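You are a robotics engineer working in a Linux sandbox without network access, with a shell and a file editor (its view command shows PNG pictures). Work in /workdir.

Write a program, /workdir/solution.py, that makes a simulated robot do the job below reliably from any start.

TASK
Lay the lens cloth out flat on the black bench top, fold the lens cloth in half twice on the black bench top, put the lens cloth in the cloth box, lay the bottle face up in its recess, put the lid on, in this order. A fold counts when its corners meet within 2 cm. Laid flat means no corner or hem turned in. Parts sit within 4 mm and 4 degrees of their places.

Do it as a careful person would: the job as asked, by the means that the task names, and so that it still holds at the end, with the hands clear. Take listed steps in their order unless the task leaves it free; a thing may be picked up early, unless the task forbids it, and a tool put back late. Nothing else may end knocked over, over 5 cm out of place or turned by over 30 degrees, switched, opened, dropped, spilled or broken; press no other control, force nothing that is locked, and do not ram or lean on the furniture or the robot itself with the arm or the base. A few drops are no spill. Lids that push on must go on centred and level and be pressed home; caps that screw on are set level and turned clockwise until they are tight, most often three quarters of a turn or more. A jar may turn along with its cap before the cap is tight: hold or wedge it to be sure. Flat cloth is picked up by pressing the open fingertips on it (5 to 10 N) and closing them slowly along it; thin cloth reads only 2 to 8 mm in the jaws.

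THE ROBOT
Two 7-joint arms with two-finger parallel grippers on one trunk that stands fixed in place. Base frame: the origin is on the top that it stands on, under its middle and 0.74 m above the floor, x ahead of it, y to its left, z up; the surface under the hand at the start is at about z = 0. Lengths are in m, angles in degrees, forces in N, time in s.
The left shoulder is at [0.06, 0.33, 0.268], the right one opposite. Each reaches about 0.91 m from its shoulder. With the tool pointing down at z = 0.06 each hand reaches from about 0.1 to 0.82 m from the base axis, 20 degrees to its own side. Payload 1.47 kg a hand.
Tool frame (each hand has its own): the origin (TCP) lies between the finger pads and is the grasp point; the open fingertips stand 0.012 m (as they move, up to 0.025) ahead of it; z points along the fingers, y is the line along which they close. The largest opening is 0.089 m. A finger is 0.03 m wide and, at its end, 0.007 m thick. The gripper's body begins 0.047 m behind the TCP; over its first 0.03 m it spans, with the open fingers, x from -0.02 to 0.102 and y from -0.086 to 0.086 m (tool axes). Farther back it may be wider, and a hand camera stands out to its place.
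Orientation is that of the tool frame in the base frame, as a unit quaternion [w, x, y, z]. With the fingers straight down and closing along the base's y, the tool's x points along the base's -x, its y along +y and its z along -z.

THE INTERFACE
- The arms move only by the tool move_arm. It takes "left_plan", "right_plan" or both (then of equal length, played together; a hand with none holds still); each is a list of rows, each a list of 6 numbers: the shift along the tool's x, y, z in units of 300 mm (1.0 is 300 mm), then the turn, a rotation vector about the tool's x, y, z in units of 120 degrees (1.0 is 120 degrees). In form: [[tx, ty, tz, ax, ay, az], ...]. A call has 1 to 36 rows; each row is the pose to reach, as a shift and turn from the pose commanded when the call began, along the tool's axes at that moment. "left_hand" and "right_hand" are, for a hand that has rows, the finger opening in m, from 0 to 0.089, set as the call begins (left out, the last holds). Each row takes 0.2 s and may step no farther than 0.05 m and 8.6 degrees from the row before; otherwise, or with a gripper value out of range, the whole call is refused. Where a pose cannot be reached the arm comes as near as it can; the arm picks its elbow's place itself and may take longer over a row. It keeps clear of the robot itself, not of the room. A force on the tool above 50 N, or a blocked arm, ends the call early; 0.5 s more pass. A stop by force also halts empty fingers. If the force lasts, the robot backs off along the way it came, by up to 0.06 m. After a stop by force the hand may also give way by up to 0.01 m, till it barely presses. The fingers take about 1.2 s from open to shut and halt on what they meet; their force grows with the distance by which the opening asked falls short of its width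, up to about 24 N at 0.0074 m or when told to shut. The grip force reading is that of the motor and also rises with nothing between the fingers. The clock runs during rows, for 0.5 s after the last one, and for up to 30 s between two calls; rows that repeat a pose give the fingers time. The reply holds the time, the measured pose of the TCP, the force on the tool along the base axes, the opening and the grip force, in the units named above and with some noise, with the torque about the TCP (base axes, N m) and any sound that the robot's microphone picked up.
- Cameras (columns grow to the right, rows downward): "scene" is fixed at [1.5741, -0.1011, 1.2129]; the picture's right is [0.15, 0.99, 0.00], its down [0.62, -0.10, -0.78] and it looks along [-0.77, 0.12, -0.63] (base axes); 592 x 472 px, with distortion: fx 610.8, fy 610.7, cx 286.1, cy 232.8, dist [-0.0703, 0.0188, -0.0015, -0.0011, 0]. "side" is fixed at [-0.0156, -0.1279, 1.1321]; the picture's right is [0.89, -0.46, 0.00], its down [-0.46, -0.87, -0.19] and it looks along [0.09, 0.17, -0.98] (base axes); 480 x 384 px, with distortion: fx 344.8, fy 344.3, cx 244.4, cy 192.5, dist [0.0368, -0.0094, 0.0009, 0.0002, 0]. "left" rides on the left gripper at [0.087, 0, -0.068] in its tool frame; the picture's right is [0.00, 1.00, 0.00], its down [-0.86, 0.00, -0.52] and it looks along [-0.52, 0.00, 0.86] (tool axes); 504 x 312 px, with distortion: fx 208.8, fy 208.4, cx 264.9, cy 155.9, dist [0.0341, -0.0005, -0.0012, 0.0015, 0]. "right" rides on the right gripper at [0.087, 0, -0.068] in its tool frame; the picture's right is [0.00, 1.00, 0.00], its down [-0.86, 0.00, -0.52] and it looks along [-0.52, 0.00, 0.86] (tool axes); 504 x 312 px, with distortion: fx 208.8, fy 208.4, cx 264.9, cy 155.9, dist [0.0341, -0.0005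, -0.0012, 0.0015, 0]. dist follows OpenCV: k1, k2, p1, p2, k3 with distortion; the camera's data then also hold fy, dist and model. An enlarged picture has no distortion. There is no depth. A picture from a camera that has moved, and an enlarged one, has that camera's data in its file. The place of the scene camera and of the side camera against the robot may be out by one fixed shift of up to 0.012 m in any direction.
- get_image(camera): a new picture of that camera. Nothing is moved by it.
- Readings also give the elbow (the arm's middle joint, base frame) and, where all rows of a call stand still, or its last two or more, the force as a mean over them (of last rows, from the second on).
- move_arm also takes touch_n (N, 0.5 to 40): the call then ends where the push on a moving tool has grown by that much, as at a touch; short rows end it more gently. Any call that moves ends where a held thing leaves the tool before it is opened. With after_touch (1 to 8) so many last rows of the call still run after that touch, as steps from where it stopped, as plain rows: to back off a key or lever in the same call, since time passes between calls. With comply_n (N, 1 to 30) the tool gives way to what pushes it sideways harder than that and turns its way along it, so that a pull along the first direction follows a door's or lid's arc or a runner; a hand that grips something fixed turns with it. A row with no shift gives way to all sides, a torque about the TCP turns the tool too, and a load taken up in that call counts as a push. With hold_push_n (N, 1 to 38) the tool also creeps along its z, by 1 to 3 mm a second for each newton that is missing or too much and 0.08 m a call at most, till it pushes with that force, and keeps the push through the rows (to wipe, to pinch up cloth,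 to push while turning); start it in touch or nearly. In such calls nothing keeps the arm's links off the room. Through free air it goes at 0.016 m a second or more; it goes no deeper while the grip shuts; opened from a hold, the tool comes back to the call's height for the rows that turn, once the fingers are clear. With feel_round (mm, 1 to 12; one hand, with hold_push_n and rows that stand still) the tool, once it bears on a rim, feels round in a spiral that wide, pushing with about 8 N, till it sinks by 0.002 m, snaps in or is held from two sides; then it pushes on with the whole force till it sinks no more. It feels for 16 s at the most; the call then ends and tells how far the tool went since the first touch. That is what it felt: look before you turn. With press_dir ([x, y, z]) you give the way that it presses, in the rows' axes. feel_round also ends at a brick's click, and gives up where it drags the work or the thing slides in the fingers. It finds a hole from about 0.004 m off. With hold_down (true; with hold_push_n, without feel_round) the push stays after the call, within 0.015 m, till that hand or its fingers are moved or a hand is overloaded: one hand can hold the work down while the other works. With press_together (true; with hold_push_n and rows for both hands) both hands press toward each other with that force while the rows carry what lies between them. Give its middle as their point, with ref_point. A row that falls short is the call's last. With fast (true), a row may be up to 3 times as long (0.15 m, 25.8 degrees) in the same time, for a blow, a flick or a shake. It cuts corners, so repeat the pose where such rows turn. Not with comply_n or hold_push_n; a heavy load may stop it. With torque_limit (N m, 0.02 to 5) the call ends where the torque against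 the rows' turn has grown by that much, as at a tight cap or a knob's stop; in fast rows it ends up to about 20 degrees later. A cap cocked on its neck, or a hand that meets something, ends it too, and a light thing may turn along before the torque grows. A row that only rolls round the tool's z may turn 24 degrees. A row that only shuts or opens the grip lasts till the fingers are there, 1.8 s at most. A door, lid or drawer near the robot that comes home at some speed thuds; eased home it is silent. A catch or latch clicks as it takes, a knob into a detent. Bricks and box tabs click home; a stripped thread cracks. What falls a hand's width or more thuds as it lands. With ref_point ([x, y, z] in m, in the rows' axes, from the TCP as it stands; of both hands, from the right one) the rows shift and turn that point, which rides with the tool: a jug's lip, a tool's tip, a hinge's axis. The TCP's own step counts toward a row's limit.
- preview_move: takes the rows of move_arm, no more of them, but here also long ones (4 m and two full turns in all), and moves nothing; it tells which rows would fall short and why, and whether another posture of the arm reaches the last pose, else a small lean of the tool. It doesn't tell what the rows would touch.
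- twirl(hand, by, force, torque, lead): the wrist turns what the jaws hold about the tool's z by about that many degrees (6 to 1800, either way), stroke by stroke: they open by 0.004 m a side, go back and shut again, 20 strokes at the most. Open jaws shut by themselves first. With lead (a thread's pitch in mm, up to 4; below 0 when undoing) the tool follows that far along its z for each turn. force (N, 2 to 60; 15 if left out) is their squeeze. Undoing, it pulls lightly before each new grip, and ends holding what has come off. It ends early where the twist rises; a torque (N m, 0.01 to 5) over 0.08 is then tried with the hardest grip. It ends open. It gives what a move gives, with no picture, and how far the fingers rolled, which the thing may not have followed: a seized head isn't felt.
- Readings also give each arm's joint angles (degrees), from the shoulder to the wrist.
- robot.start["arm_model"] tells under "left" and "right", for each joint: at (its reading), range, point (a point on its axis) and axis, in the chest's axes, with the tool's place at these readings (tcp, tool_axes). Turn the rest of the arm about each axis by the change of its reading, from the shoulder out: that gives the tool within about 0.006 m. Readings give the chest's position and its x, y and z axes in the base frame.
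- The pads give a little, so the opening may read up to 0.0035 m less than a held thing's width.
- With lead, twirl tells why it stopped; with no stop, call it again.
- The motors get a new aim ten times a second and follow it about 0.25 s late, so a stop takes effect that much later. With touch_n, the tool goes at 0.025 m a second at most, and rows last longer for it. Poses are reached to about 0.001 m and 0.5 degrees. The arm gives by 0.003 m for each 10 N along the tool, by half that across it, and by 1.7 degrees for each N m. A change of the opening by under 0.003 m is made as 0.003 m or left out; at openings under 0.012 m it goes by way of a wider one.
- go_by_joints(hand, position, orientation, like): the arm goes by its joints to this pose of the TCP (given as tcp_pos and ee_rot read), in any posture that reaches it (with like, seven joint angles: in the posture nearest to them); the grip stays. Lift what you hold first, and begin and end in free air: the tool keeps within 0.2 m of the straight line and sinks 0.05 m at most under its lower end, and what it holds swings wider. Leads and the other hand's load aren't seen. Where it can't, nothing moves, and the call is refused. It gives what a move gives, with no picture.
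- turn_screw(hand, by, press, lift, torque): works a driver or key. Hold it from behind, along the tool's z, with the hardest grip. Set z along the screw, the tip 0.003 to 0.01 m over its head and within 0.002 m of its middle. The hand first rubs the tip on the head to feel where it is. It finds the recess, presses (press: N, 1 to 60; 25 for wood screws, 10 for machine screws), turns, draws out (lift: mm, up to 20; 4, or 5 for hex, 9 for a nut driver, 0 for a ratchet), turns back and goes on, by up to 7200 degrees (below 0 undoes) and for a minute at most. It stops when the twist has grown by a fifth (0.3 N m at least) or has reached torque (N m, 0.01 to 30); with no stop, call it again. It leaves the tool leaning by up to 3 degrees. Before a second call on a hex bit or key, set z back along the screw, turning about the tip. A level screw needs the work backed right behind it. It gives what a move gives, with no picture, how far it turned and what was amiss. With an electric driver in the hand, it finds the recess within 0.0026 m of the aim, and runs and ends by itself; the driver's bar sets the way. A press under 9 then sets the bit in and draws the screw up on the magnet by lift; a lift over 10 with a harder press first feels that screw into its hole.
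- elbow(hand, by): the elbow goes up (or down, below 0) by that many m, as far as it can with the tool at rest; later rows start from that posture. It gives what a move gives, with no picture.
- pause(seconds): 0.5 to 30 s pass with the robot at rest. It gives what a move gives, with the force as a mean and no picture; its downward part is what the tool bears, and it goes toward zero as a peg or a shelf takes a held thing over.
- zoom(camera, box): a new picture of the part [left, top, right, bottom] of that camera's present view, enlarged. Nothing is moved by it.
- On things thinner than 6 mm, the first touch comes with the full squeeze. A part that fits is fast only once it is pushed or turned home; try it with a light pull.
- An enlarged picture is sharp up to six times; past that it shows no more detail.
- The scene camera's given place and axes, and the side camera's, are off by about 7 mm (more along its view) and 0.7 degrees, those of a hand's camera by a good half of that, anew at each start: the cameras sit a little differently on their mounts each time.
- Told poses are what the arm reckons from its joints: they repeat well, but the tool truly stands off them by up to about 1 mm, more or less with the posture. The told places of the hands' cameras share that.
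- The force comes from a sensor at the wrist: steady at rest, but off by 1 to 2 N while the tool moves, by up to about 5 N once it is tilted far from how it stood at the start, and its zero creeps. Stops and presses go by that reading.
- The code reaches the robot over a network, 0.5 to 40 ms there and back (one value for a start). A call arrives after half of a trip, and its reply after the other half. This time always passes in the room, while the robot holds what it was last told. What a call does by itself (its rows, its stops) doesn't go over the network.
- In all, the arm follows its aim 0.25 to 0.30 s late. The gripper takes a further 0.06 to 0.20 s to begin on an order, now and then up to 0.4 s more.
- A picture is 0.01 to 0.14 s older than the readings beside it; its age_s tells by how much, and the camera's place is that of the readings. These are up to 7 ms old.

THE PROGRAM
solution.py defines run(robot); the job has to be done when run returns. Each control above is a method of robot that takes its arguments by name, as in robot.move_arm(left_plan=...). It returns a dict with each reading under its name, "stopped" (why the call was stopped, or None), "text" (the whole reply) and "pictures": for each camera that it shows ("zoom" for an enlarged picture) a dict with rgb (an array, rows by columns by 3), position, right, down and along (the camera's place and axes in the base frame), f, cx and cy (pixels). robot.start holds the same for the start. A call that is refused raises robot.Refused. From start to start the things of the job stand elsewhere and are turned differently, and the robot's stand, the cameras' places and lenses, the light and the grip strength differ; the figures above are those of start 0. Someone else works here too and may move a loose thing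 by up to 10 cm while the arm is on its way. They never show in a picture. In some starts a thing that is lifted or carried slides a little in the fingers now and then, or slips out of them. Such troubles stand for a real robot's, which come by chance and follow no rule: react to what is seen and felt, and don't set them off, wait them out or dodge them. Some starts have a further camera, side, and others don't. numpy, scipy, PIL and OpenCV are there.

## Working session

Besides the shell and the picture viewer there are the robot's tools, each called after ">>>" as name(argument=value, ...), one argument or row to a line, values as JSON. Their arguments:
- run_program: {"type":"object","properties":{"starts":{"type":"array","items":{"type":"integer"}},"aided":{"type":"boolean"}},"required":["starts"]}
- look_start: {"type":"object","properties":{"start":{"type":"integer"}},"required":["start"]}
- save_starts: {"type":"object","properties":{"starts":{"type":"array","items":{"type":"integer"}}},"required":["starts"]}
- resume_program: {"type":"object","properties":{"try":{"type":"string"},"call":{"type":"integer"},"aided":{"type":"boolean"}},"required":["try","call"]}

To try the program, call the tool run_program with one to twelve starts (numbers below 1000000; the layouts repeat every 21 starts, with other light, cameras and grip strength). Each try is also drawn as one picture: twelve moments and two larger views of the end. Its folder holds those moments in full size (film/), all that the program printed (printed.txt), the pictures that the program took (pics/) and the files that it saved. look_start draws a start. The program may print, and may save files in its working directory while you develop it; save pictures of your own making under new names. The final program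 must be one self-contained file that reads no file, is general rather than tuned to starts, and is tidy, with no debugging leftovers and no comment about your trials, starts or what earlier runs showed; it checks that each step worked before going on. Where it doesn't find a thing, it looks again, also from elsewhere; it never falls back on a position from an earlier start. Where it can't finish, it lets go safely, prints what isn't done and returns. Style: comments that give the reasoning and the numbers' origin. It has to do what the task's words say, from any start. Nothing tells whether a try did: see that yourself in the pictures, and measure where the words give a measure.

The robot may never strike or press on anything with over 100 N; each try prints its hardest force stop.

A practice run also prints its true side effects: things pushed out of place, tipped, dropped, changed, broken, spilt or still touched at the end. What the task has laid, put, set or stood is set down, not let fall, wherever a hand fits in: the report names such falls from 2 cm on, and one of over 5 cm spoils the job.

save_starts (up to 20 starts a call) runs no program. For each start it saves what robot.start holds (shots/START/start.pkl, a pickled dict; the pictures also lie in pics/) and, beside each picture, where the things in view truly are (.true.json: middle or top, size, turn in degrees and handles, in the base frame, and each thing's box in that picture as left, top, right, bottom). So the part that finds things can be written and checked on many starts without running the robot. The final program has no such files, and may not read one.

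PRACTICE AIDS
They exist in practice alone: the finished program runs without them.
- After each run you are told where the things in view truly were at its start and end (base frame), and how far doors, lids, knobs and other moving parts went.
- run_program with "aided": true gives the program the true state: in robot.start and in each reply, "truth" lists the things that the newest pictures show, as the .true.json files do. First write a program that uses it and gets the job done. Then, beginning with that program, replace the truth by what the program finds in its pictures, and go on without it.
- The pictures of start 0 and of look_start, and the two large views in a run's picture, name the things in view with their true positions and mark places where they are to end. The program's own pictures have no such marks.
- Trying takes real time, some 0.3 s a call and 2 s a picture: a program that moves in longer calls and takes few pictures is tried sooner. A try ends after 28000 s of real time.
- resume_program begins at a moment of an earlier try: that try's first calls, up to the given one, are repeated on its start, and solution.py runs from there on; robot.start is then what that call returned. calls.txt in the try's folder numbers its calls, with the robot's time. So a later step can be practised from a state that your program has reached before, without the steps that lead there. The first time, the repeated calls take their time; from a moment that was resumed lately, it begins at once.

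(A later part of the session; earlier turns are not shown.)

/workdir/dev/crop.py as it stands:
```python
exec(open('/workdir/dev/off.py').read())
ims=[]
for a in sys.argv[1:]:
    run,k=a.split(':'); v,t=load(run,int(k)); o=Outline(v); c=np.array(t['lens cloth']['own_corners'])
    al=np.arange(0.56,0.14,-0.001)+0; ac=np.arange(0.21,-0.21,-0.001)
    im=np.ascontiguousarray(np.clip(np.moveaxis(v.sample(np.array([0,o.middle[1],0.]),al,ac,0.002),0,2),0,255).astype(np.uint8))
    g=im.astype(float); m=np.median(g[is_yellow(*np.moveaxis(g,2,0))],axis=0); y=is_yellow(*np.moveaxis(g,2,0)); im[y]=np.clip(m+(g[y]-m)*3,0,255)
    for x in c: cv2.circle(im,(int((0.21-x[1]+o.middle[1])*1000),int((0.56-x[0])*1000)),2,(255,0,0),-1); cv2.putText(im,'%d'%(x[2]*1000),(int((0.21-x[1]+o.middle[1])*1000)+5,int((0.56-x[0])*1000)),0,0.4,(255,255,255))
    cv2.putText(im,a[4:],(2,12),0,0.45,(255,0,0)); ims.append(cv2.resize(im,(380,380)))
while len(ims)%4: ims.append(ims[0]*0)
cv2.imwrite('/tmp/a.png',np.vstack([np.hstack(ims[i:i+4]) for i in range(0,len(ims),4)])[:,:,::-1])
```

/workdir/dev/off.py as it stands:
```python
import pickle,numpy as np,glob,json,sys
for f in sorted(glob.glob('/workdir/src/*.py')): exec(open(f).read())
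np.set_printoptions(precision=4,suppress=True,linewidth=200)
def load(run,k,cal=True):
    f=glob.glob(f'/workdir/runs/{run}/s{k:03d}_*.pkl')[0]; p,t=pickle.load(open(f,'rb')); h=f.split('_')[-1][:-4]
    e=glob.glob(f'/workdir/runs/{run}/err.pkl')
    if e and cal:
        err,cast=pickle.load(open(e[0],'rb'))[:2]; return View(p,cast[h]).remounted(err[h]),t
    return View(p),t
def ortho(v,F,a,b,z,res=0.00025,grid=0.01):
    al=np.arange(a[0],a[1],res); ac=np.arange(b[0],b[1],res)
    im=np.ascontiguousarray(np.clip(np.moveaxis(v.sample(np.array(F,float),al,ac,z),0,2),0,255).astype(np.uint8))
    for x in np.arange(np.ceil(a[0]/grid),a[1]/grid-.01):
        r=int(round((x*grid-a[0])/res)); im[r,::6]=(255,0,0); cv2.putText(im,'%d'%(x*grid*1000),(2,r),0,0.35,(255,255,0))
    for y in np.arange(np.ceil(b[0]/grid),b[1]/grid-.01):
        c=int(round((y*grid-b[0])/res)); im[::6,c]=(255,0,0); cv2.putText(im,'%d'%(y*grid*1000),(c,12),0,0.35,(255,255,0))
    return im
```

```bash
cd /workdir; grep -n "PRINT\|BEGIN" runs/067_start105/log.txt | head -60 | cut -c1-200; grep -n -A5 "PRINT corner\|TRUE miss\|BEGIN first_fold\|PRINT share" runs/067_start107/log.txt | grep -v "right \[\|left \[\|^--\|\[#" | cut -c1-200
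```

```text
99:PRINT share 0.18 stray 0.088 [223. 295.  95.   4.] [-47.  74.  10. -15.]
100:BEGIN unfurl 49
132:PRINT trail left 0.294
174:PRINT trail right 0.396
242:PRINT diagonal 0.31
261:PRINT share 0.37 stray 0.088 [ 23.  11.  90. 164.] [  58.  -29. -180.   28.]
264:BEGIN unfurl 121
300:PRINT trail left 0.372
396:PRINT trail right 0.314
438:PRINT trail left 0.33
480:PRINT trail right 0.393
528:PRINT diagonal 0.31
547:PRINT share 0.40 stray 0.063 [ 5.  7. 21. 72.] [  34.  -15. -263.  -47.]
550:PRINT way 1 -1
551:BEGIN spread 251
646:PRINT share 0.70 stray 0.010 [12. 10. 59. 63.] [  5.   2. -79.   5.]
647:BEGIN draw 290
671:PRINT share 0.94 stray 0.019 [5. 0. 3. 7.] [-17. -11.   9.  -8.]
672:BEGIN tend 301
677:PRINT corner [ 0.202 -0.153] 1 2
682:PRINT corner [ 0.5   -0.157] 0 0
687:PRINT corner [0.502 0.147] 2 0
692:PRINT corner [0.178 0.154] 8 4
693:BEGIN tease 309
716:PRINT share 0.94 stray 0.018 [3. 1. 4. 6.] [-21. -11.   7.  -3.]
717:BEGIN tend 319
722:PRINT corner [ 0.203 -0.152] 0 3
727:PRINT corner [ 0.497 -0.154] -2 0
732:PRINT corner [0.499 0.149] 3 1
737:PRINT corner [0.178 0.159] 7 2
740:PRINT way 1 0
741:BEGIN spread 328
842:PRINT share 0.76 stray 0.002 [ 2.  2. 70. 76.] [-1. -1. -2.  1.]
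843:BEGIN draw 369
863:PRINT share 1.00 stray 0.003 [1. 4. 3. 3.] [ 3. -4.  3. -0.]
864:BEGIN tend 378
869:PRINT corner [ 0.186 -0.155] 2 2
874:PRINT corner [ 0.504 -0.16 ] 3 0
879:PRINT corner [0.505 0.151] 2 0
884:PRINT corner [0.186 0.16 ] 4 2
885:BEGIN first_fold 386
942:PRINT TRUE miss 0.010
947:PRINT fold [  0.344  -0.062 179.883] 0.0057 [0. 1. 8. 0.] [8. 3. 6. 1.]
948:BEGIN second_fold 407
980:PRINT clamp left 0.0032
997:PRINT clamp right 0.0023
1017:PRINT end [ 0.495 -0.057  2.752  0.159]
1036:PRINT TRUE miss 0.024
1041:PRINT fold [ 0.413 -0.053 88.782] 0.0039 [2. 2. 2. 5.] [6. 3. 6. 3.]
1042:BEGIN stow 444
1076:PRINT clamp left 0.0048
1103:PRINT TRUE miss 0.023
1108:PRINT fold [0.342 0.495 1.872] 0.009 [1. 3. 6. 3.] [-14.   6.  14.  -9.]
1109:PRINT folding the cloth: the fold is not neat
1118:PRINT looking for the cloth: the cloth is not in view
1126:PRINT share 0.25 stray 0.064 [238. 238. 156. 263.] [-315.  -21.  266.  365.]
1127:BEGIN unfurl 480
1157:PRINT trail left 0.101
1195:PRINT trail right 0.138
1206:PRINT laying the cloth flat: the left hand has no room at [ 0.41 -0.23]
64:PRINT share 0.19 stray 0.071 [ 21.  82. 284. 206.] [  33.   16. -225.   67.]
65-BEGIN unfurl 32
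213:PRINT share 0.54 stray 0.019 [ 2.  1. 29.  5.] [-193.   89.   28. -137.]
216-PRINT way 1 -1
217-BEGIN spread 97
311:PRINT share 0.78 stray 0.007 [ 6.  3. 39. 62.] [  3.   1. -32.  -0.]
312-BEGIN draw 135
336:PRINT share 1.00 stray 0.006 [1. 4. 4. 7.] [ 2. -3.  3. -0.]
337-BEGIN tend 146
341-   cloth [[0.202, 0.157, 0.001], [0.509, 0.132, 0.009], [0.497, -0.171, 0.001], [0.187, -0.156, 0.011]] 0.99 top 0.013
342:PRINT corner [ 0.182 -0.158] 4 3
346-   cloth [[0.202, 0.157, 0.001], [0.509, 0.132, 0.009], [0.497, -0.171, 0.001], [0.187, -0.156, 0.011]] 0.99 top 0.013
347:PRINT corner [ 0.499 -0.173] 3 0
351-   cloth [[0.202, 0.157, 0.001], [0.509, 0.132, 0.009], [0.497, -0.171, 0.001], [0.187, -0.156, 0.011]] 0.99 top 0.013
352:PRINT corner [0.511 0.138] 6 6
353-BEGIN tease 152
374:PRINT share 1.00 stray 0.006 [1. 4. 2. 7.] [ 2. -3.  4. -1.]
375-BEGIN tend 161
379-   cloth [[0.202, 0.157, 0.001], [0.511, 0.135, 0.007], [0.497, -0.171, 0.001], [0.187, -0.155, 0.012]] 0.99 top 0.013
380:PRINT corner [ 0.181 -0.158] 5 2
384-   cloth [[0.202, 0.157, 0.001], [0.511, 0.135, 0.007], [0.497, -0.171, 0.001], [0.187, -0.155, 0.012]] 0.99 top 0.013
385:PRINT corner [ 0.498 -0.173] 3 0
389-   cloth [[0.202, 0.157, 0.001], [0.511, 0.135, 0.007], [0.497, -0.171, 0.001], [0.187, -0.155, 0.012]] 0.99 top 0.013
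390:PRINT corner [0.511 0.139] 3 4
394-   cloth [[0.202, 0.157, 0.001], [0.511, 0.135, 0.007], [0.497, -0.171, 0.001], [0.187, -0.155, 0.012]] 0.99 top 0.013
395:PRINT corner [0.192 0.156] 5 0
396:BEGIN first_fold 169
453:PRINT TRUE miss 0.035
454-[[ 0.194  0.018  0.005]
455- [ 0.505  0.013  0.006]
456- [ 0.508 -0.021  0.001]
457- [ 0.193 -0.017  0.001]]
458-PRINT fold [  0.347  -0.063 179.793] 0.0038 [1. 0. 6. 2.] [7. 2. 7. 1.]
542:PRINT TRUE miss 0.034
543-[[ 0.498  0.019  0.005]
544- [ 0.496  0.027  0.013]
545- [ 0.503 -0.005  0.003]
546- [ 0.497  0.018  0.007]]
547-PRINT fold [ 0.424 -0.055 90.705] 0.0063 [3. 2. 7. 8.] [ 7.  5. 11.  3.]
609:PRINT TRUE miss 0.035
610-[[0.418 0.466 0.009]
611- [0.408 0.466 0.015]
612- [0.418 0.433 0.007]
613- [0.413 0.458 0.01 ]]
614-PRINT fold [ 0.336  0.389 88.991] 0.0018 [2. 2. 0. 2.] [3. 2. 0. 3.]
```

```bash
cd /workdir; python3 dev/t52.py | grep -A3 '^06[567]' | grep -v '^--' | cut -c1-170; sed -n 396,453p runs/067_start107/log.txt | cut -c1-170 | grep -v '!!'
```

```text
065_start79 A= ['FL', 'NR'] flat z [1, 1, 1, 1] diag NL-FR 437 NR-FL 439
      f1 NL-NR [-1.  5.  2.] FL-FR [-1.  4.  1.] z [9. 7. 8. 9.] len L 312 R 312 miss 0.005
      f2 NL[2 0 1] NR[ 0 -2  3] FR[ 1 -1 14] FL[-4  2 13] miss 0.014
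      f3 NL[2 5 5] NR[ 2 -2  6] FR[ 2 -2 14] FL[-4  0 15] miss 0.013
065_start80 A= ['NR', 'FL'] flat z [1, 1, 4, 1] diag NL-FR 439 NR-FL 434
      f1 NL-NR [-5.  3.  1.] FL-FR [-3.  7.  1.] z [2. 1. 1. 2.] len L 314 R 312 miss 0.008
      f2 NL[ 2 -1  1] NR[-2 -2  3] FR[4 0 4] FL[-3  4  7] miss 0.009
      f3 NL[1 3 5] NR[-2 -3  7] FR[ 5 -2  8] FL[-3  1 12] miss 0.009
065_start81 A= ['FL', 'NR'] flat z [7, 1, 1, 11] diag NL-FR 441 NR-FL 409
      f1 NL-NR [-1. 12. 12.] FL-FR [-18. -11.  12.] z [25. 13.  1. 13.] len L 294 R 311 miss 0.024
      f2 NL[6 3 1] NR[ 3 -3  4] FR[ 6  7 15] FL[-15  -7  21] miss 0.031
      f3 NL[4 9 5] NR[ 4 -1  8] FR[ 8  3 16] FL[-16 -11  24] miss 0.035
065_start82 A= ['NR', 'FL'] flat z [7, 7, 6, 1] diag NL-FR 444 NR-FL 425
      f1 NL-NR [-15.  20.   9.] FL-FR [-6.  5.  0.] z [10.  1.  1.  1.] len L 311 R 302 miss 0.027
      f2 NL[5 2 1] NR[-5 -8 13] FR[ 4 -1 15] FL[-4  6 15] miss 0.019
      f3 NL[1 7 5] NR[-1 -1 14] FR[ 6 -7 11] FL[-6  0 14] miss 0.016
065_start84 A= ['NL', 'FR'] flat z [9, 1, 5, 1] diag NL-FR 429 NR-FL 444
      f1 NL-NR [8. 5. 5.] FL-FR [7. 2. 2.] z [11.  6.  1.  3.] len L 312 R 313 miss 0.011
      f2 NL[-3  0  1] NR[ 1 -6  1] FR[-1  2  3] FL[3 4 7] miss 0.011
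      f3 NL[-2  5  5] NR[ 2 -4  6] FR[-2  0  8] FL[ 2  0 12] miss 0.010
065_start85 A= ['FR', 'NL'] flat z [1, 11, 10, 3] diag NL-FR 425 NR-FL 441
      f1 NL-NR [6. 4. 0.] FL-FR [22. 11.  0.] z [1. 1. 1. 1.] len L 307 R 291 miss 0.025
065_start88 A= ['NR', 'FL'] flat z [1, 7, 1, 7] diag NL-FR 444 NR-FL 432
      f1 NL-NR [-5.  2.  5.] FL-FR [-4.  0.  1.] z [ 6.  1.  9. 10.] len L 313 R 312 miss 0.007
      f2 NL[ 2 -4  1] NR[-2 -2  4] FR[4 4 6] FL[-3  2 11] miss 0.013
      f3 NL[4 0 5] NR[0 0 9] FR[ 3  3 14] FL[-6 -2 17] miss 0.016
065_start89 A= ['FR', 'NL'] flat z [12, 5, 1, 9] diag NL-FR 429 NR-FL 443
      f1 NL-NR [10. -2. 15.] FL-FR [14. 22.  2.] z [16.  1.  5.  7.] len L 306 R 303 miss 0.026
      f2 NL[-6  2  1] NR[ 10 -10   3] FR[-5  0 10] FL[ 0  8 16] miss 0.024
      f3 NL[-7  7  7] NR[12 -8  8] FR[-5 -1 15] FL[-1  3 19] miss 0.024
066_start100 A= ['FL', 'NR'] flat z [1, 1, 1, 10] diag NL-FR 444 NR-FL 430
      f1 NL-NR [-5.  6.  1.] FL-FR [-3.  6.  3.] z [3. 2. 6. 9.] len L 313 R 311 miss 0.008
      f2 NL[ 4 -2  3] NR[ 0 -5  4] FR[2 1 9] FL[-7  5 12] miss 0.016
      f3 NL[4 3 8] NR[ 2 -5  8] FR[ 2 -1 15] FL[-8  2 17] miss 0.015
066_start101 A= ['FL', 'NR'] flat z [1, 2, 1, 4] diag NL-FR 440 NR-FL 430
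      f1 NL-NR [-5.  5.  3.] FL-FR [-6.  8.  1.] z [10.  7.  5.  6.] len L 313 R 314 miss 0.010
      f2 NL[1 3 2] NR[-3 -1  5] FR[ 5 -3 14] FL[-2  2 13] miss 0.014
      f3 NL[3 8 5] NR[-3  0  9] FR[ 3 -4 19] FL[-2 -4 18] miss 0.018
066_start90 A= ['NR', 'FL'] flat z [1, 1, 1, 1] diag NL-FR 443 NR-FL 436
      f1 NL-NR [-4.  5.  0.] FL-FR [-5.  7.  0.] z [3. 3. 1. 1.] len L 315 R 316 miss 0.009
      f2 NL[ 0 -3  1] NR[-2 -5  3] FR[4 2 4] FL[-2  6  4] miss 0.011
      f3 NL[2 0 5] NR[-2 -4  7] FR[4 0 8] FL[-4  2 10] miss 0.008
066_start91 A= ['FR', 'NL'] flat z [1, 1, 1, 1] diag NL-FR 437 NR-FL 447
      f1 NL-NR [ 9.  5. -2.] FL-FR [2. 5. 2.] z [2. 4. 2. 4.] len L 311 R 318 miss 0.010
      f2 NL[-5 -2  2] NR[ 3 -5  1] FR[3 1 3] FL[-1  5  4] miss 0.011
      f3 NL[-4  6  6] NR[ 2 -2  6] FR[ 4 -2 10] FL[-1 -1 11] miss 0.012
066_start92 A= ['FL', 'NR'] flat z [1, 1, 9, 2] diag NL-FR 441 NR-FL 437
      f1 NL-NR [-3.  5.  1.] FL-FR [-2.  8.  3.] z [2. 1. 4. 7.] len L 316 R 315 miss 0.009
      f2 NL[ 1 -1  1] NR[-1 -5  3] FR[2 1 4] FL[-3  6  8] miss 0.012
      f3 NL[2 3 5] NR[ 1 -6  7] FR[ 2 -1 11] FL[-4  3 13] miss 0.012
066_start93 A= ['FL', 'NR'] flat z [6, 12, 1, 1] diag NL-FR 442 NR-FL 424
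      f1 NL-NR [-19.  16.   5.] FL-FR [-7. 26. -6.] z [6. 1. 7. 1.] len L 314 R 302 miss 0.028
      f2 NL[-164    8    6] NR[-144   -8    1] FR[158 -10   8] FL[150  12   1] miss 0.026
066_start93 A= ['NR', 'FL'] flat z [8, 7, 8, 1] diag NL-FR 442 NR-FL 434
      f1 NL-NR [-18. -18.  11.] FL-FR [-23.   3.   2.] z [16.  5.  1.  3.] len L 310 R 316 miss 0.028
066_start95 A= ['NR', 'FL'] flat z [3, 1, 1, 1] diag NL-FR 438 NR-FL 436
      f1 NL-NR [-3.  9.  2.] FL-FR [-7.  4.  1.] z [6. 4. 1. 2.] len L 309 R 313 miss 0.010
066_start96 A= ['NL', 'FR'] flat z [1, 9, 2, 1] diag NL-FR 434 NR-FL 443
      f1 NL-NR [6. 4. 1.] FL-FR [2. 3. 1.] z [2. 1. 1. 2.] len L 313 R 317 miss 0.007
      f2 NL[-2 -2  1] NR[ 1 -3  3] FR[2 1 5] FL[0 3 7] miss 0.008
      f3 NL[0 4 5] NR[ 0 -1 11] FR[ 2  0 13] FL[-2 -2 16] miss 0.013
066_start98 A= ['FL', 'NR'] flat z [8, 8, 1, 7] diag NL-FR 442 NR-FL 430
      f1 NL-NR [-2. -1. 17.] FL-FR [-5.  7.  8.] z [18.  1.  4. 12.] len L 310 R 313 miss 0.017
066_start99 A= ['FL', 'NR'] flat z [1, 1, 1, 7] diag NL-FR 445 NR-FL 433
      f1 NL-NR [-2.  2.  1.] FL-FR [-8. -2. -1.] z [2. 1. 7. 6.] len L 311 R 317 miss 0.008
      f2 NL[ 2 -2  2] NR[-1  0  4] FR[4 3 9] FL[-5 -1 10] miss 0.011
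      f3 NL[6 6 6] NR[ 2 -2  7] FR[ 2  0 15] FL[-10  -4  15] miss 0.022
067_start102 A= ['FL', 'NR'] flat z [4, 1, 1, 7] diag NL-FR 450 NR-FL 424
      f1 NL-NR [-10.   7.   3.] FL-FR [-9.  3.  3.] z [4. 1. 5. 8.] len L 315 R 314 miss 0.013
      f2 NL[4 0 1] NR[-5 -4  4] FR[7 0 9] FL[-6  4 10] miss 0.014
      f3 NL[7 6 5] NR[-3 -1  7] FR[ 6 -3 13] FL[-9 -1 15] miss 0.020
067_start103 A= ['NL', 'FR'] flat z [6, 1, 1, 5] diag NL-FR 440 NR-FL 443
      f1 NL-NR [2. 1. 5.] FL-FR [2. 5. 5.] z [ 6.  1.  5. 10.] len L 313 R 313 miss 0.007
      f2 NL[-3 -2  1] NR[ 2 -4  6] FR[ 2  0 13] FL[ 0  6 15] miss 0.016
      f3 NL[-2  4  5] NR[ 2 -3 10] FR[ 2 -2 17] FL[-2  1 18] miss 0.014
067_start105 A= ['FL', 'NR'] flat z [5, 5, 1, 1] diag NL-FR 444 NR-FL 438
      f1 NL-NR [-4.  6.  4.] FL-FR [-6.  8. -2.] z [5. 1. 5. 3.] len L 313 R 315 miss 0.010
      f2 NL[6 4 1] NR[ 2 -2  7] FR[-4 -8 19] FL[-4  6 14] miss 0.024
      f3 NL[4 8 8] NR[ 0  3 15] FR[  2 -10  22] FL[-6 -2 19] miss 0.023
067_start106 A= ['NL', 'FR'] flat z [1, 5, 1, 1] diag NL-FR 440 NR-FL 443
      f1 NL-NR [5. 2. 1.] FL-FR [ 1. -1.  2.] z [2. 1. 3. 5.] len L 313 R 317 miss 0.005
      f2 NL[-3 -4  2] NR[ 1 -2  5] FR[2 4 8] FL[ 1  2 10] miss 0.010
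      f3 NL[-1  2  8] NR[ 2  0 10] FR[ 1  2 14] FL[-1 -2 16] miss 0.009
067_start107 A= ['FL', 'NR'] flat z [1, 12, 1, 7] diag NL-FR 441 NR-FL 435
      f1 NL-NR [ 1. 35.  4.] FL-FR [-3. 34.  5.] z [5. 1. 1. 6.] len L 311 R 315 miss 0.035
      f2 NL[0 4 5] NR[-2  3  7] FR[  4 -20   3] FL[-2 12 13] miss 0.034
      f3 NL[ 4 10  9] NR[-1  2 10] FR[  4 -23   7] FL[-6 10 15] miss 0.035
067_start108 A= ['NL', 'FR'] flat z [1, 9, 1, 1] diag NL-FR 431 NR-FL 441
      f1 NL-NR [7. 5. 0.] FL-FR [4. 3. 0.] z [1. 1. 1. 1.] len L 311 R 314 miss 0.009
      f2 NL[-1 -2  1] NR[ 3 -4  3] FR[-1  2  3] FL[0 4 5] miss 0.009
      f3 NL[2 6 5] NR[ 2 -2 11] FR[-2 -2 12] FL[-2 -2 13] miss 0.011
067_start109 A= ['NL', 'FR'] flat z [1, 1, 1, 7] diag NL-FR 436 NR-FL 444
      f1 NL-NR [4. 5. 1.] FL-FR [ 6. 10.  4.] z [2. 1. 1. 5.] len L 315 R 313 miss 0.012
      f2 NL[-4  0  1] NR[-2 -2  2] FR[ 2 -2  4] FL[4 5 8] miss 0.011
      f3 NL[-1  4  5] NR[-1  0  7] FR[ 1 -2  8] FL[ 0 -2 19] miss 0.015
067_start111 A= ['NR', 'FL'] flat z [1, 1, 5, 2] diag NL-FR 447 NR-FL 436
      f1 NL-NR [-11.   2.   0.] FL-FR [-30.   0.   0.] z [1. 1. 1. 1.] len L 298 R 316 miss 0.030
067_start112 A= ['NR', 'FL'] flat z [1, 6, 3, 6] diag NL-FR 443 NR-FL 441
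      f1 NL-NR [13.  3.  0.] FL-FR [ 4.  7. 12.] z [ 1.  1.  1. 13.] len L 304 R 313 miss 0.014
067_start113 A= ['FL', 'NR'] flat z [1, 1, 2, 1] diag NL-FR 445 NR-FL 434
      f1 NL-NR [-8.  5.  2.] FL-FR [-7.  7.  1.] z [5. 3. 1. 2.] len L 314 R 313 miss 0.010
      f2 NL[0 0 1] NR[-6 -4  3] FR[7 0 4] FL[-1  4  7] miss 0.014
      f3 NL[2 5 5] NR[-4 -3  7] FR[ 6 -2  9] FL[-6  1 13] miss 0.013
BEGIN first_fold 169
[#170 286s real 670] go_by_joints {}
     right [ 0.42  -0.449  0.259  0.229 -0.114 -0.229] F [-0.2, 0.3, 0.4] w 0.0889 0.1 j [-15, -18, -2, 130, 0, 68, -17]
[#171 289s real 672] go_by_joints {}
     right [ 0.209 -0.     0.12  -2.177  0.002  0.115] F [-0.2, 0.0, 0.3] w 0.0889 0.0 j [59, -10, 6, 147, 1, 43, 66]
[#172 292s real 673] go_by_joints {}
     left [ 0.484 -0.011  0.12  -2.406 -0.227  0.119] F [-0.1, 0.3, 0.0] w 0.07 0.2 j [38, 20, 0, 108, 0, 50, 36]
[#173 293s real 674] move_arm {'left_plan': 3, 'right_plan': 3, 'left_hand': 0.04, 'right_hand': 0.04}
     left [ 0.483 -0.013  0.041 -2.75   0.344 -0.008] F [-0.1, 0.0, 0.1] w 0.04 0.0 j [38, 29, 0, 110, 0, 40, 36]
     right [ 0.208  0.001  0.04  -2.521 -0.008 -0.344] F [-0.3, 0.2, 0.6] w 0.0396 0.0 j [58, 2, 7, 151, 0, 26, 68]
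[#174 294s real 676] move_arm {'left_plan': 1, 'right_plan': 1, 'touch_n': 4}
     left [ 0.483 -0.012  0.026 -2.292 -0.119 -0.227] F [-0.3, 0.1, 1.5] w 0.0405 0.3 j [38, 30, 0, 110, 0, 38, 37]
     right [ 0.209 -0.     0.026 -2.521 -0.224  0.234] F [-0.2, 0.4, 0.3] w 0.0396 0.1 j [58, 4, 7, 151, -2, 23, 70]
[#175 296s real 678] move_arm {'left_plan': 3, 'right_plan': 3, 'hold_push_n': 8, 'left_hand': 0.04, 'right_hand': 0.04}
     left [ 0.484 -0.013  0.025 -2.406 -0.346 -0.107] F [-2.0, 1.0, 7.2] w 0.0405 1.0 j [38, 30, 0, 110, 0, 38, 37]
     right [ 0.209  0.001  0.026 -2.521 -0.227  0.12 ] F [-1.0, -1.5, 10.2] w 0.0405 1.8 j [58, 5, 7, 151, -2, 23, 70]
[#176 297s real 681] move_arm {'left_plan': 1, 'right_plan': 1, 'hold_push_n': 8, 'left_hand': 0.03, 'right_hand': 0.03}
     left [ 0.484 -0.013  0.026 -2.406 -0.341  0.122] F [-0.5, 0.7, 8.1] w 0.0293 1.5 j [38, 30, 0, 110, 0, 38, 37]
     right [ 0.21   0.002  0.027 -2.406 -0.351 -0.336] F [0.9, -0.1, 6.2] w 0.0279 0.8 j [58, 5, 7, 151, -2, 23, 69]
[#177 298s real 683] move_arm {'left_plan': 1, 'right_plan': 1, 'hold_push_n': 8, 'left_hand': 0.014, 'right_hand': 0.014}
     left [ 0.485 -0.013  0.027 -2.406 -0.341  0.122] F [0.7, 0.1, 7.1] w 0.0117 0.3 j [38, 30, 0, 110, 0, 38, 37]
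     right [ 0.21   0.002  0.027 -2.521 -0.346 -0.107] F [0.5, 0.3, 6.2] w 0.0141 0.0 j [58, 5, 7, 151, -2, 23, 70]
[#178 304s real 695] move_arm {'left_plan': 1, 'right_plan': 1, 'hold_push_n': 8, 'left_hand': 0.0, 'right_hand': 0.0}
     left [ 0.485 -0.014  0.026 -2.406 -0.451  0.353] F [-0.3, -0.4, 9.1] w 0.0035 5.3 j [38, 30, 0, 110, 0, 37, 37]
     right [ 0.21   0.001  0.026 -2.292 -0.117 -0.112] F [-0.3, -0.4, 6.5] w 0.0024 27.8 j [57, 5, 7, 151, -1, 23, 69]
[#179 307s real 700] move_arm {'left_plan': 1, 'left_hand': 0.009}
     left [ 0.485 -0.016  0.027 -2.406 -0.346 -0.107] F [-0.1, 0.4, 1.9] w 0.0079 0.0 j [38, 31, 0, 110, 0, 38, 37]
[#180 308s real 703] move_arm {'left_plan': 1, 'left_hand': 0.0}
     left [ 0.485 -0.016  0.026 -2.406  0.002  0.115] F [-0.6, -0.4, 2.4] w 0.0024 18.0 j [38, 31, 0, 110, 0, 38, 37]
[#181 309s real 707] move_arm {'left_plan': 1, 'right_plan': 1}
     left [ 0.482 -0.013  0.043 -2.406  0.117  0.112] F [-0.2, 0.0, 0.1] w 0.0024 18.8 j [38, 28, 0, 110, 0, 40, 36]
     right [ 0.208 -0.     0.046 -2.406 -0.112  0.117] F [0.0, 0.4, 0.0] w 0.0024 28.1 j [57, 1, 8, 151, 0, 27, 68]
[#182 312s real 713] move_arm {'left_plan': 8, 'right_plan': 8}
     left [ 0.482 -0.014  0.198 -2.406 -0.005 -0.229] F [-0.4, 0.0, -0.2] w 0.0024 18.6 j [37, 15, 1, 102, 0, 62, 37]
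     right [ 0.208  0.     0.197 -2.292 -0.112  0.117] F [0.0, 0.2, 0.4] w 0.0024 27.9 j [56, -18, 8, 141, 3, 57, 65]
[#183 314s real 718] move_arm {'left_plan': 8, 'right_plan': 8}
     left [ 0.483  0.069  0.188 -0.458 -0.    -0.115] F [-0.2, 0.1, -0.1] w 0.0024 18.1 j [33, 7, -1, 114, 0, 57, 31]
     right [ 0.209  0.069  0.188 -0.344  0.229 -0.115] F [0.0, 0.1, 0.1] w 0.0024 28.1 j [57, -5, 11, 130, 1, 55, 68]
[#184 317s real 727] move_arm {'left_plan': 12, 'right_plan': 12}
     left [ 0.484 -0.125  0.035  0.    -0.115  0.229] F [-0.2, 0.3, 0.3] w 0.0024 18.1 j [45, 42, 2, 88, -2, 48, 48]
     right [ 0.209 -0.125  0.035  0.344 -0.458 -0.001] F [-0.4, 0.5, 0.6] w 0.0024 27.4 j [53, -16, 1, 172, 0, 23, 54]
[#185 318s real 729] move_arm {'left_plan': 1, 'right_plan': 1, 'left_hand': 0.014, 'right_hand': 0.014}
     left [ 0.483 -0.124  0.035  0.    -0.115  0.229] F [-0.3, 0.0, -0.1] w 0.0136 0.1 j [44, 42, 2, 89, -2, 48, 48]
     right [ 0.209 -0.124  0.035  0.344 -0.344  0.228] F [-0.3, 0.1, 0.2] w 0.0136 0.1 j [53, -16, 1, 172, 0, 23, 53]
[#186 320s real 733] move_arm {'left_plan': 7, 'right_plan': 7}
     left [ 0.484 -0.134  0.14   0.    -0.115  0.229] F [-0.2, 0.3, 0.1] w 0.0136 0.0 j [45, 35, 3, 82, -1, 62, 48]
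     right [ 0.209 -0.134  0.14  -0.344  4.259  5.034] F [-0.2, 0.1, 0.0] w 0.0136 0.0 j [51, -33, 0, 161, 0, 59, 52]
[#187 323s real 734] go_by_joints {}
     left [ 0.42   0.45   0.26  -0.229 -0.001 -0.344] F [-0.2, 0.1, 0.1] w 0.0136 0.0 j [-15, -18, -2, 130, -1, 68, -17]
[#188 324s real 736] go_by_joints {}
     right [  0.31   -0.06    0.329   0.116 -17.832   0.097] F [-0.3, 0.4, 0.1] w 0.0132 0.1 j [40, -31, 12, 132, -8, 67, 53]
[#189 326s real 736] move_arm {'right_plan': 1, 'right_hand': 0.089}
     right [  0.31   -0.059   0.328   0.116 -18.058   0.097] F [-0.5, 0.3, 0.1] w 0.0884 0.0 j [40, -31, 12, 133, -8, 67, 53]
[#190 326s real 737] zoom {'camera': 'right', 'box': [134, 0, 395, 253]}
   cloth [[0.194, 0.018, 0.005], [0.505, 0.013, 0.006], [0.508, -0.021, 0.001], [0.193, -0.017, 0.001]] 0.52 top 0.011
STATE 190 0.52
PRINT TRUE miss 0.035
```

```bash
cd /workdir; grep -n "zoom" runs/067_start107/log.txt | cut -c1-30 | tr '\n' ' ' | cut -c1-1500; echo; grep -n -B3 "TRUE miss" runs/067_start111/log.txt runs/066_start93/log.txt runs/067_start105/log.txt runs/066_start98/log.txt | grep zoom | cut -c1-80
```

```text
9:[#6 8s real 10] zoom {'camer 13:[#8 10s real 12] zoom {'cam 17:[#10 12s real 15] zoom {'ca 21:[#12 14s real 18] zoom {'ca 25:[#14 17s real 20] zoom {'ca 31:[#17 22s real 27] zoom {'ca 35:[#19 23s real 28] zoom {'ca 39:[#21 26s real 32] zoom {'ca 43:[#23 29s real 35] zoom {'ca 47:[#25 32s real 38] zoom {'ca 51:[#27 34s real 42] zoom {'ca 55:[#29 38s real 50] zoom {'ca 61:[#32 43s real 61] zoom {'ca 70:[#35 49s real 66] zoom {'ca 99:[#49 77s real 171] zoom {'c 110:[#54 82s real 182] zoom {' 141:[#69 116s real 273] zoom { 146:[#71 118s real 280] zoom { 210:[#96 165s real 425] zoom { 220:[#99 171s real 434] zoom { 241:[#109 185s real 494] zoom  291:[#128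 213s real 591] zoom  308:[#135 224s real 618] zoom  333:[#146 246s real 638] zoom  340:[#148 249s real 641] zoom  345:[#150 253s real 644] zoom  350:[#152 256s real 645] zoom  371:[#161 269s real 658] zoom  378:[#163 272s real 660] zoom  383:[#165 276s real 663] zoom  388:[#167 279s real 665] zoom  393:[#169 283s real 668] zoom  450:[#190 326s real 737] zoom  521:[#218 373s real 833] zoom  539:[#225 388s real 856] zoom  555:[#229 393s real 859] zoom  603:[#252 440s real 975] zoom  607:[#254 441s real 977] zoom  625:[#259 448s real 985] zoom  645:[#268 465s real 1012] zoom 674:[#282 488s real 1038] zoom 678:[#284 490s real 1041] zoom 682:[#286 492s real 1044] zoom 721:[#303 522s real 1074] zoom 725:[#305 526s real 1077] zoom 735:[#309 530s real 1082] zoom 762:[#322 550s real 1098] zoom 768:[#325 553s real 1101] zoom 772:[#327 55

runs/067_start111/log.txt-802-[#345 585s real 1409] zoom {'camera': 'right', 'bo
runs/066_start93/log.txt-901-[#387 672s real 1805] zoom {'camera': 'right', 'box
runs/066_start93/log.txt-1022-[#440 751s real 1949] zoom {'camera': 'right', 'bo
runs/066_start93/log.txt-1467-[#621 1092s real 2884] zoom {'camera': 'right', 'b
runs/067_start105/log.txt-939-[#407 689s real 1588] zoom {'camera': 'right', 'bo
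runs/067_start105/log.txt-1033-[#444 749s real 1732] zoom {'camera': 'right', 'b
runs/067_start105/log.txt-1101-[#473 806s real 1840] zoom {'camera': 'left', 'bo
runs/066_start98/log.txt-558-[#239 424s real 1205] zoom {'camera': 'right', 'box
```

```bash
cd /workdir; python3 dev/crop.py 067_start107:190 067_start107:225 067_start111:345 066_start93:387 066_start93:621 067_start105:444 066_start98:239 067_start113:238 067_start109:369 067_start108:330 067_start106:385 067_start102:222
```

```text
(no output)
```

View /tmp/a.png

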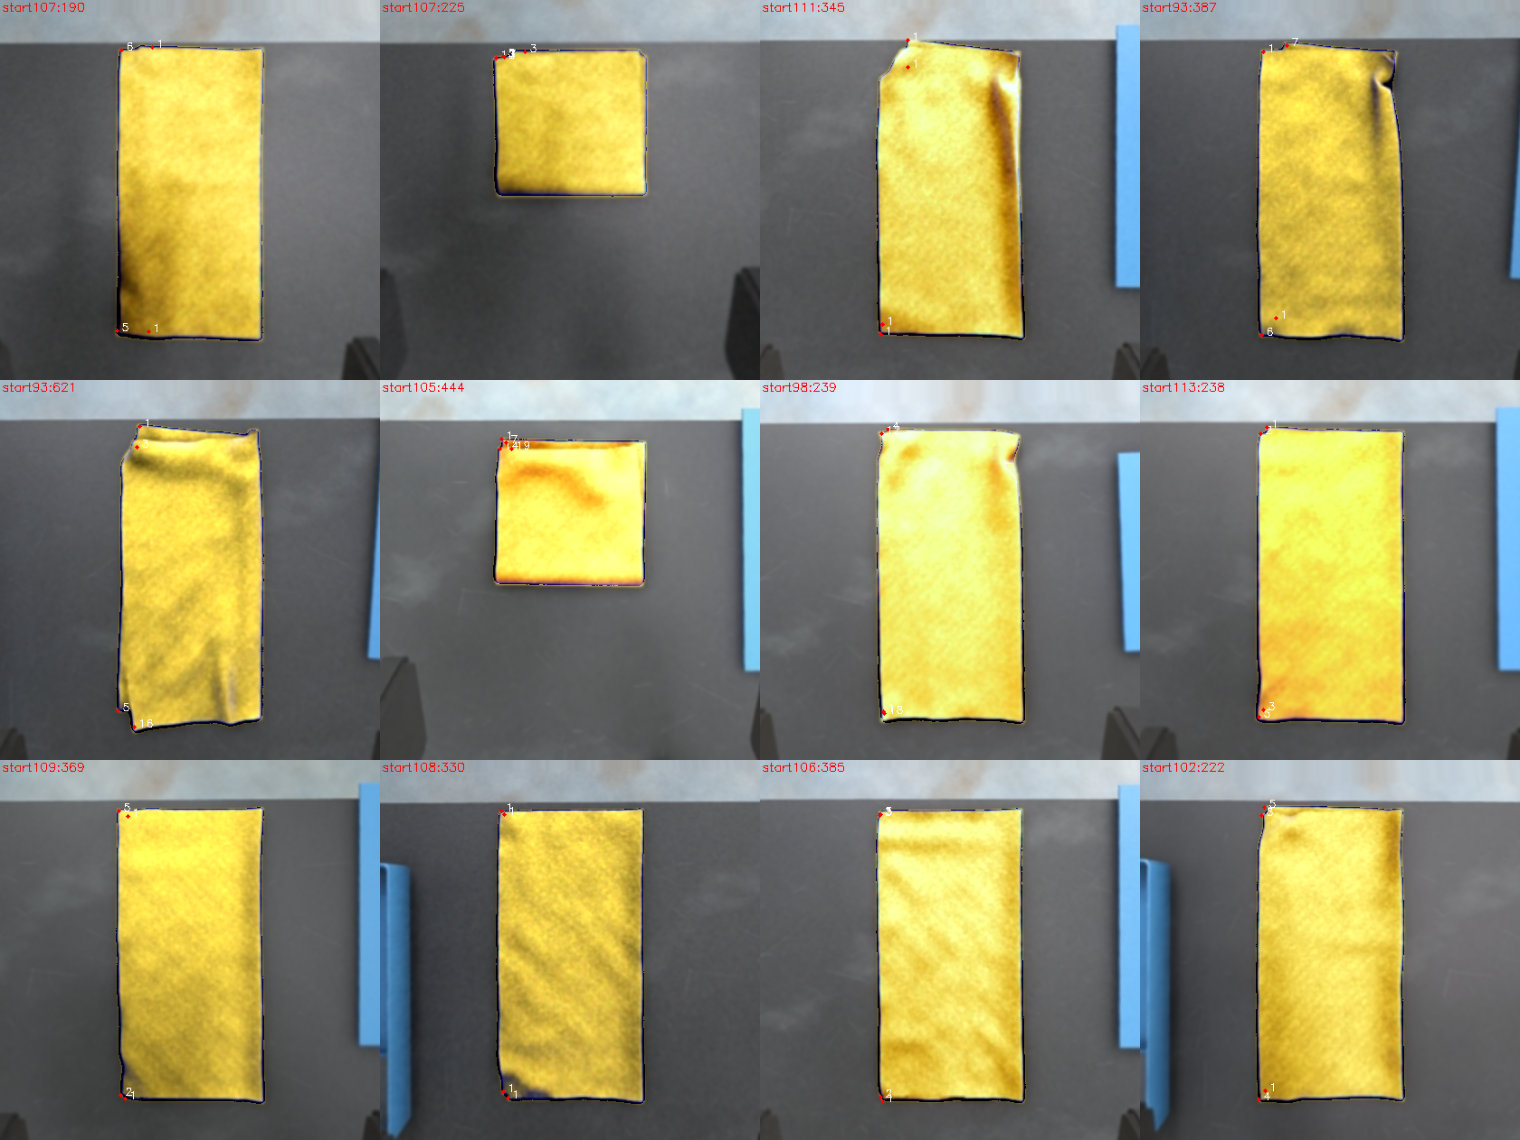

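```bash
cd /workdir; for s in 104 109 110 111 112; do echo "== $s"; grep "^STATE\|PRINT way\|PRINT share\|BEGIN unfurl" runs/067_start$s/log.txt | awk '/^STATE/{k=$2} /share/{printf "#%s:%s ",k,$3} /way/{printf "| S%s,%s ",$3,$4} /unfurl/{printf "| U "}'; echo; done; grep "PRINT corner\|BEGIN knead\|BEGIN tease\|PRINT way" runs/067_start110/log.txt | awk '/corner/{printf "%s/%s ",$(NF-1),$NF} /knead/{printf "K; "} /tease/{printf "T; "} /way/{print "S"$3","$4}'
```

```text
== 104
#36:0.18 | U #153:0.40 | S-1,0 #195:0.42 | U #254:0.41 | S1,0 #298:0.75 #309:0.98 #320:0.98 | S1,1 #365:0.98 #376:0.99 #387:0.97 #398:0.98 | S1,0 #440:0.80 #451:0.99 | S-1,-1 #494:0.82 #505:0.89 | S1,0 #548:0.73 #559:0.91 | U #620:0.72 | S1,1 #664:0.80 #675:1.00 #688:0.99 #707:0.97 #718:1.00 | S1,0 #770:0.77 #781:1.00 #793:1.01 #811:1.01 
== 109
#64:0.21 | U #162:0.44 | S1,-1 #203:0.63 #214:0.81 | S-1,0 #254:0.79 #263:0.90 | S1,-1 #303:0.72 #312:1.00 #322:1.00 #340:1.01 
== 110
#66:0.19 | U #176:0.52 | S1,0 #239:0.60 #250:0.98 #261:0.97 #280:1.00 #290:1.00 #300:1.00 #319:1.00 | S1,-1 #369:0.76 #378:1.01 #395:1.00 #406:1.01 #423:1.01 | S1,0 #474:0.76 #483:1.02 #496:1.01 #513:1.02 #524:1.02 #541:1.01 | S1,1 #593:0.78 #604:1.01 #619:1.01 #629:1.02 #644:1.01 #661:1.02 | S1,0 #711:0.76 #722:1.01 #741:1.01 #751:1.02 #770:1.01 #787:1.02 | S1,-1 #838:0.77 #847:1.02 #864:1.02 
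== 111
#62:0.18 | U #176:0.57 | S1,-1 #219:0.80 #228:0.99 #243:0.99 | S1,1 #286:0.74 #295:1.01 #305:1.00 #316:1.01 #349:0.50 #360:0.51 | U #421:0.41 | S1,0 #460:0.58 #471:0.80 #481:0.81 #491:0.81 | S-1,-1 #531:0.81 #542:0.84 | S1,0 #587:0.80 #598:1.00 #611:1.00 #624:1.01 #635:1.01 #652:1.01 #671:1.00 #682:1.01 | S1,1 #734:0.74 #745:1.01 #758:1.01 #771:1.02 #786:1.00 #803:1.01 #820:1.02 #837:1.01 #847:1.01 
== 112
#34:0.25 | U #95:0.35 | S1,1 #140:0.78 #151:1.01 | S-1,-1 #204:0.87 #215:0.99 | S1,0 #268:0.76 #279:0.95 | S1,1 #312:0.94 #323:0.95 #334:0.95 | S-1,-1 #361:0.94 | S1,0 #405:0.71 #416:0.94 | S1,1 #448:0.94 #459:0.95 #470:0.94 | U #497:0.65 | U #558:0.47 | S1,1 #601:0.75 #612:0.90 #623:0.90 | S1,0 #664:0.74 #675:0.90 #686:0.90 | S1,1 #728:0.66 #739:1.01 
S1,0
-8/3 6/0 5/0 16/8 K; 1/3 1/0 6/2 16/14 K; 2/4 1/0 5/1 10/11 S1,-1
1/0 5/0 15/11 K; 2/0 5/1 20/15 K; 2/2 1/0 6/0 11/10 S1,0
12/13 K; 1/1 1/0 6/1 18/6 T; 1/0 5/0 8/8 K; 2/2 1/0 5/0 9/10 S1,1
5/0 9/9 K; 5/0 15/8 K; 4/2 2/0 5/0 13/4 T; 1/0 4/0 10/7 3/2 S1,0
5/5 2/0 5/0 9/9 K; 5/4 2/0 6/0 7/8 K; 6/3 1/0 6/0 10/6 T; 2/0 6/0 8/8 6/4 S1,-1
0/0 5/1 13/13 K; 
```

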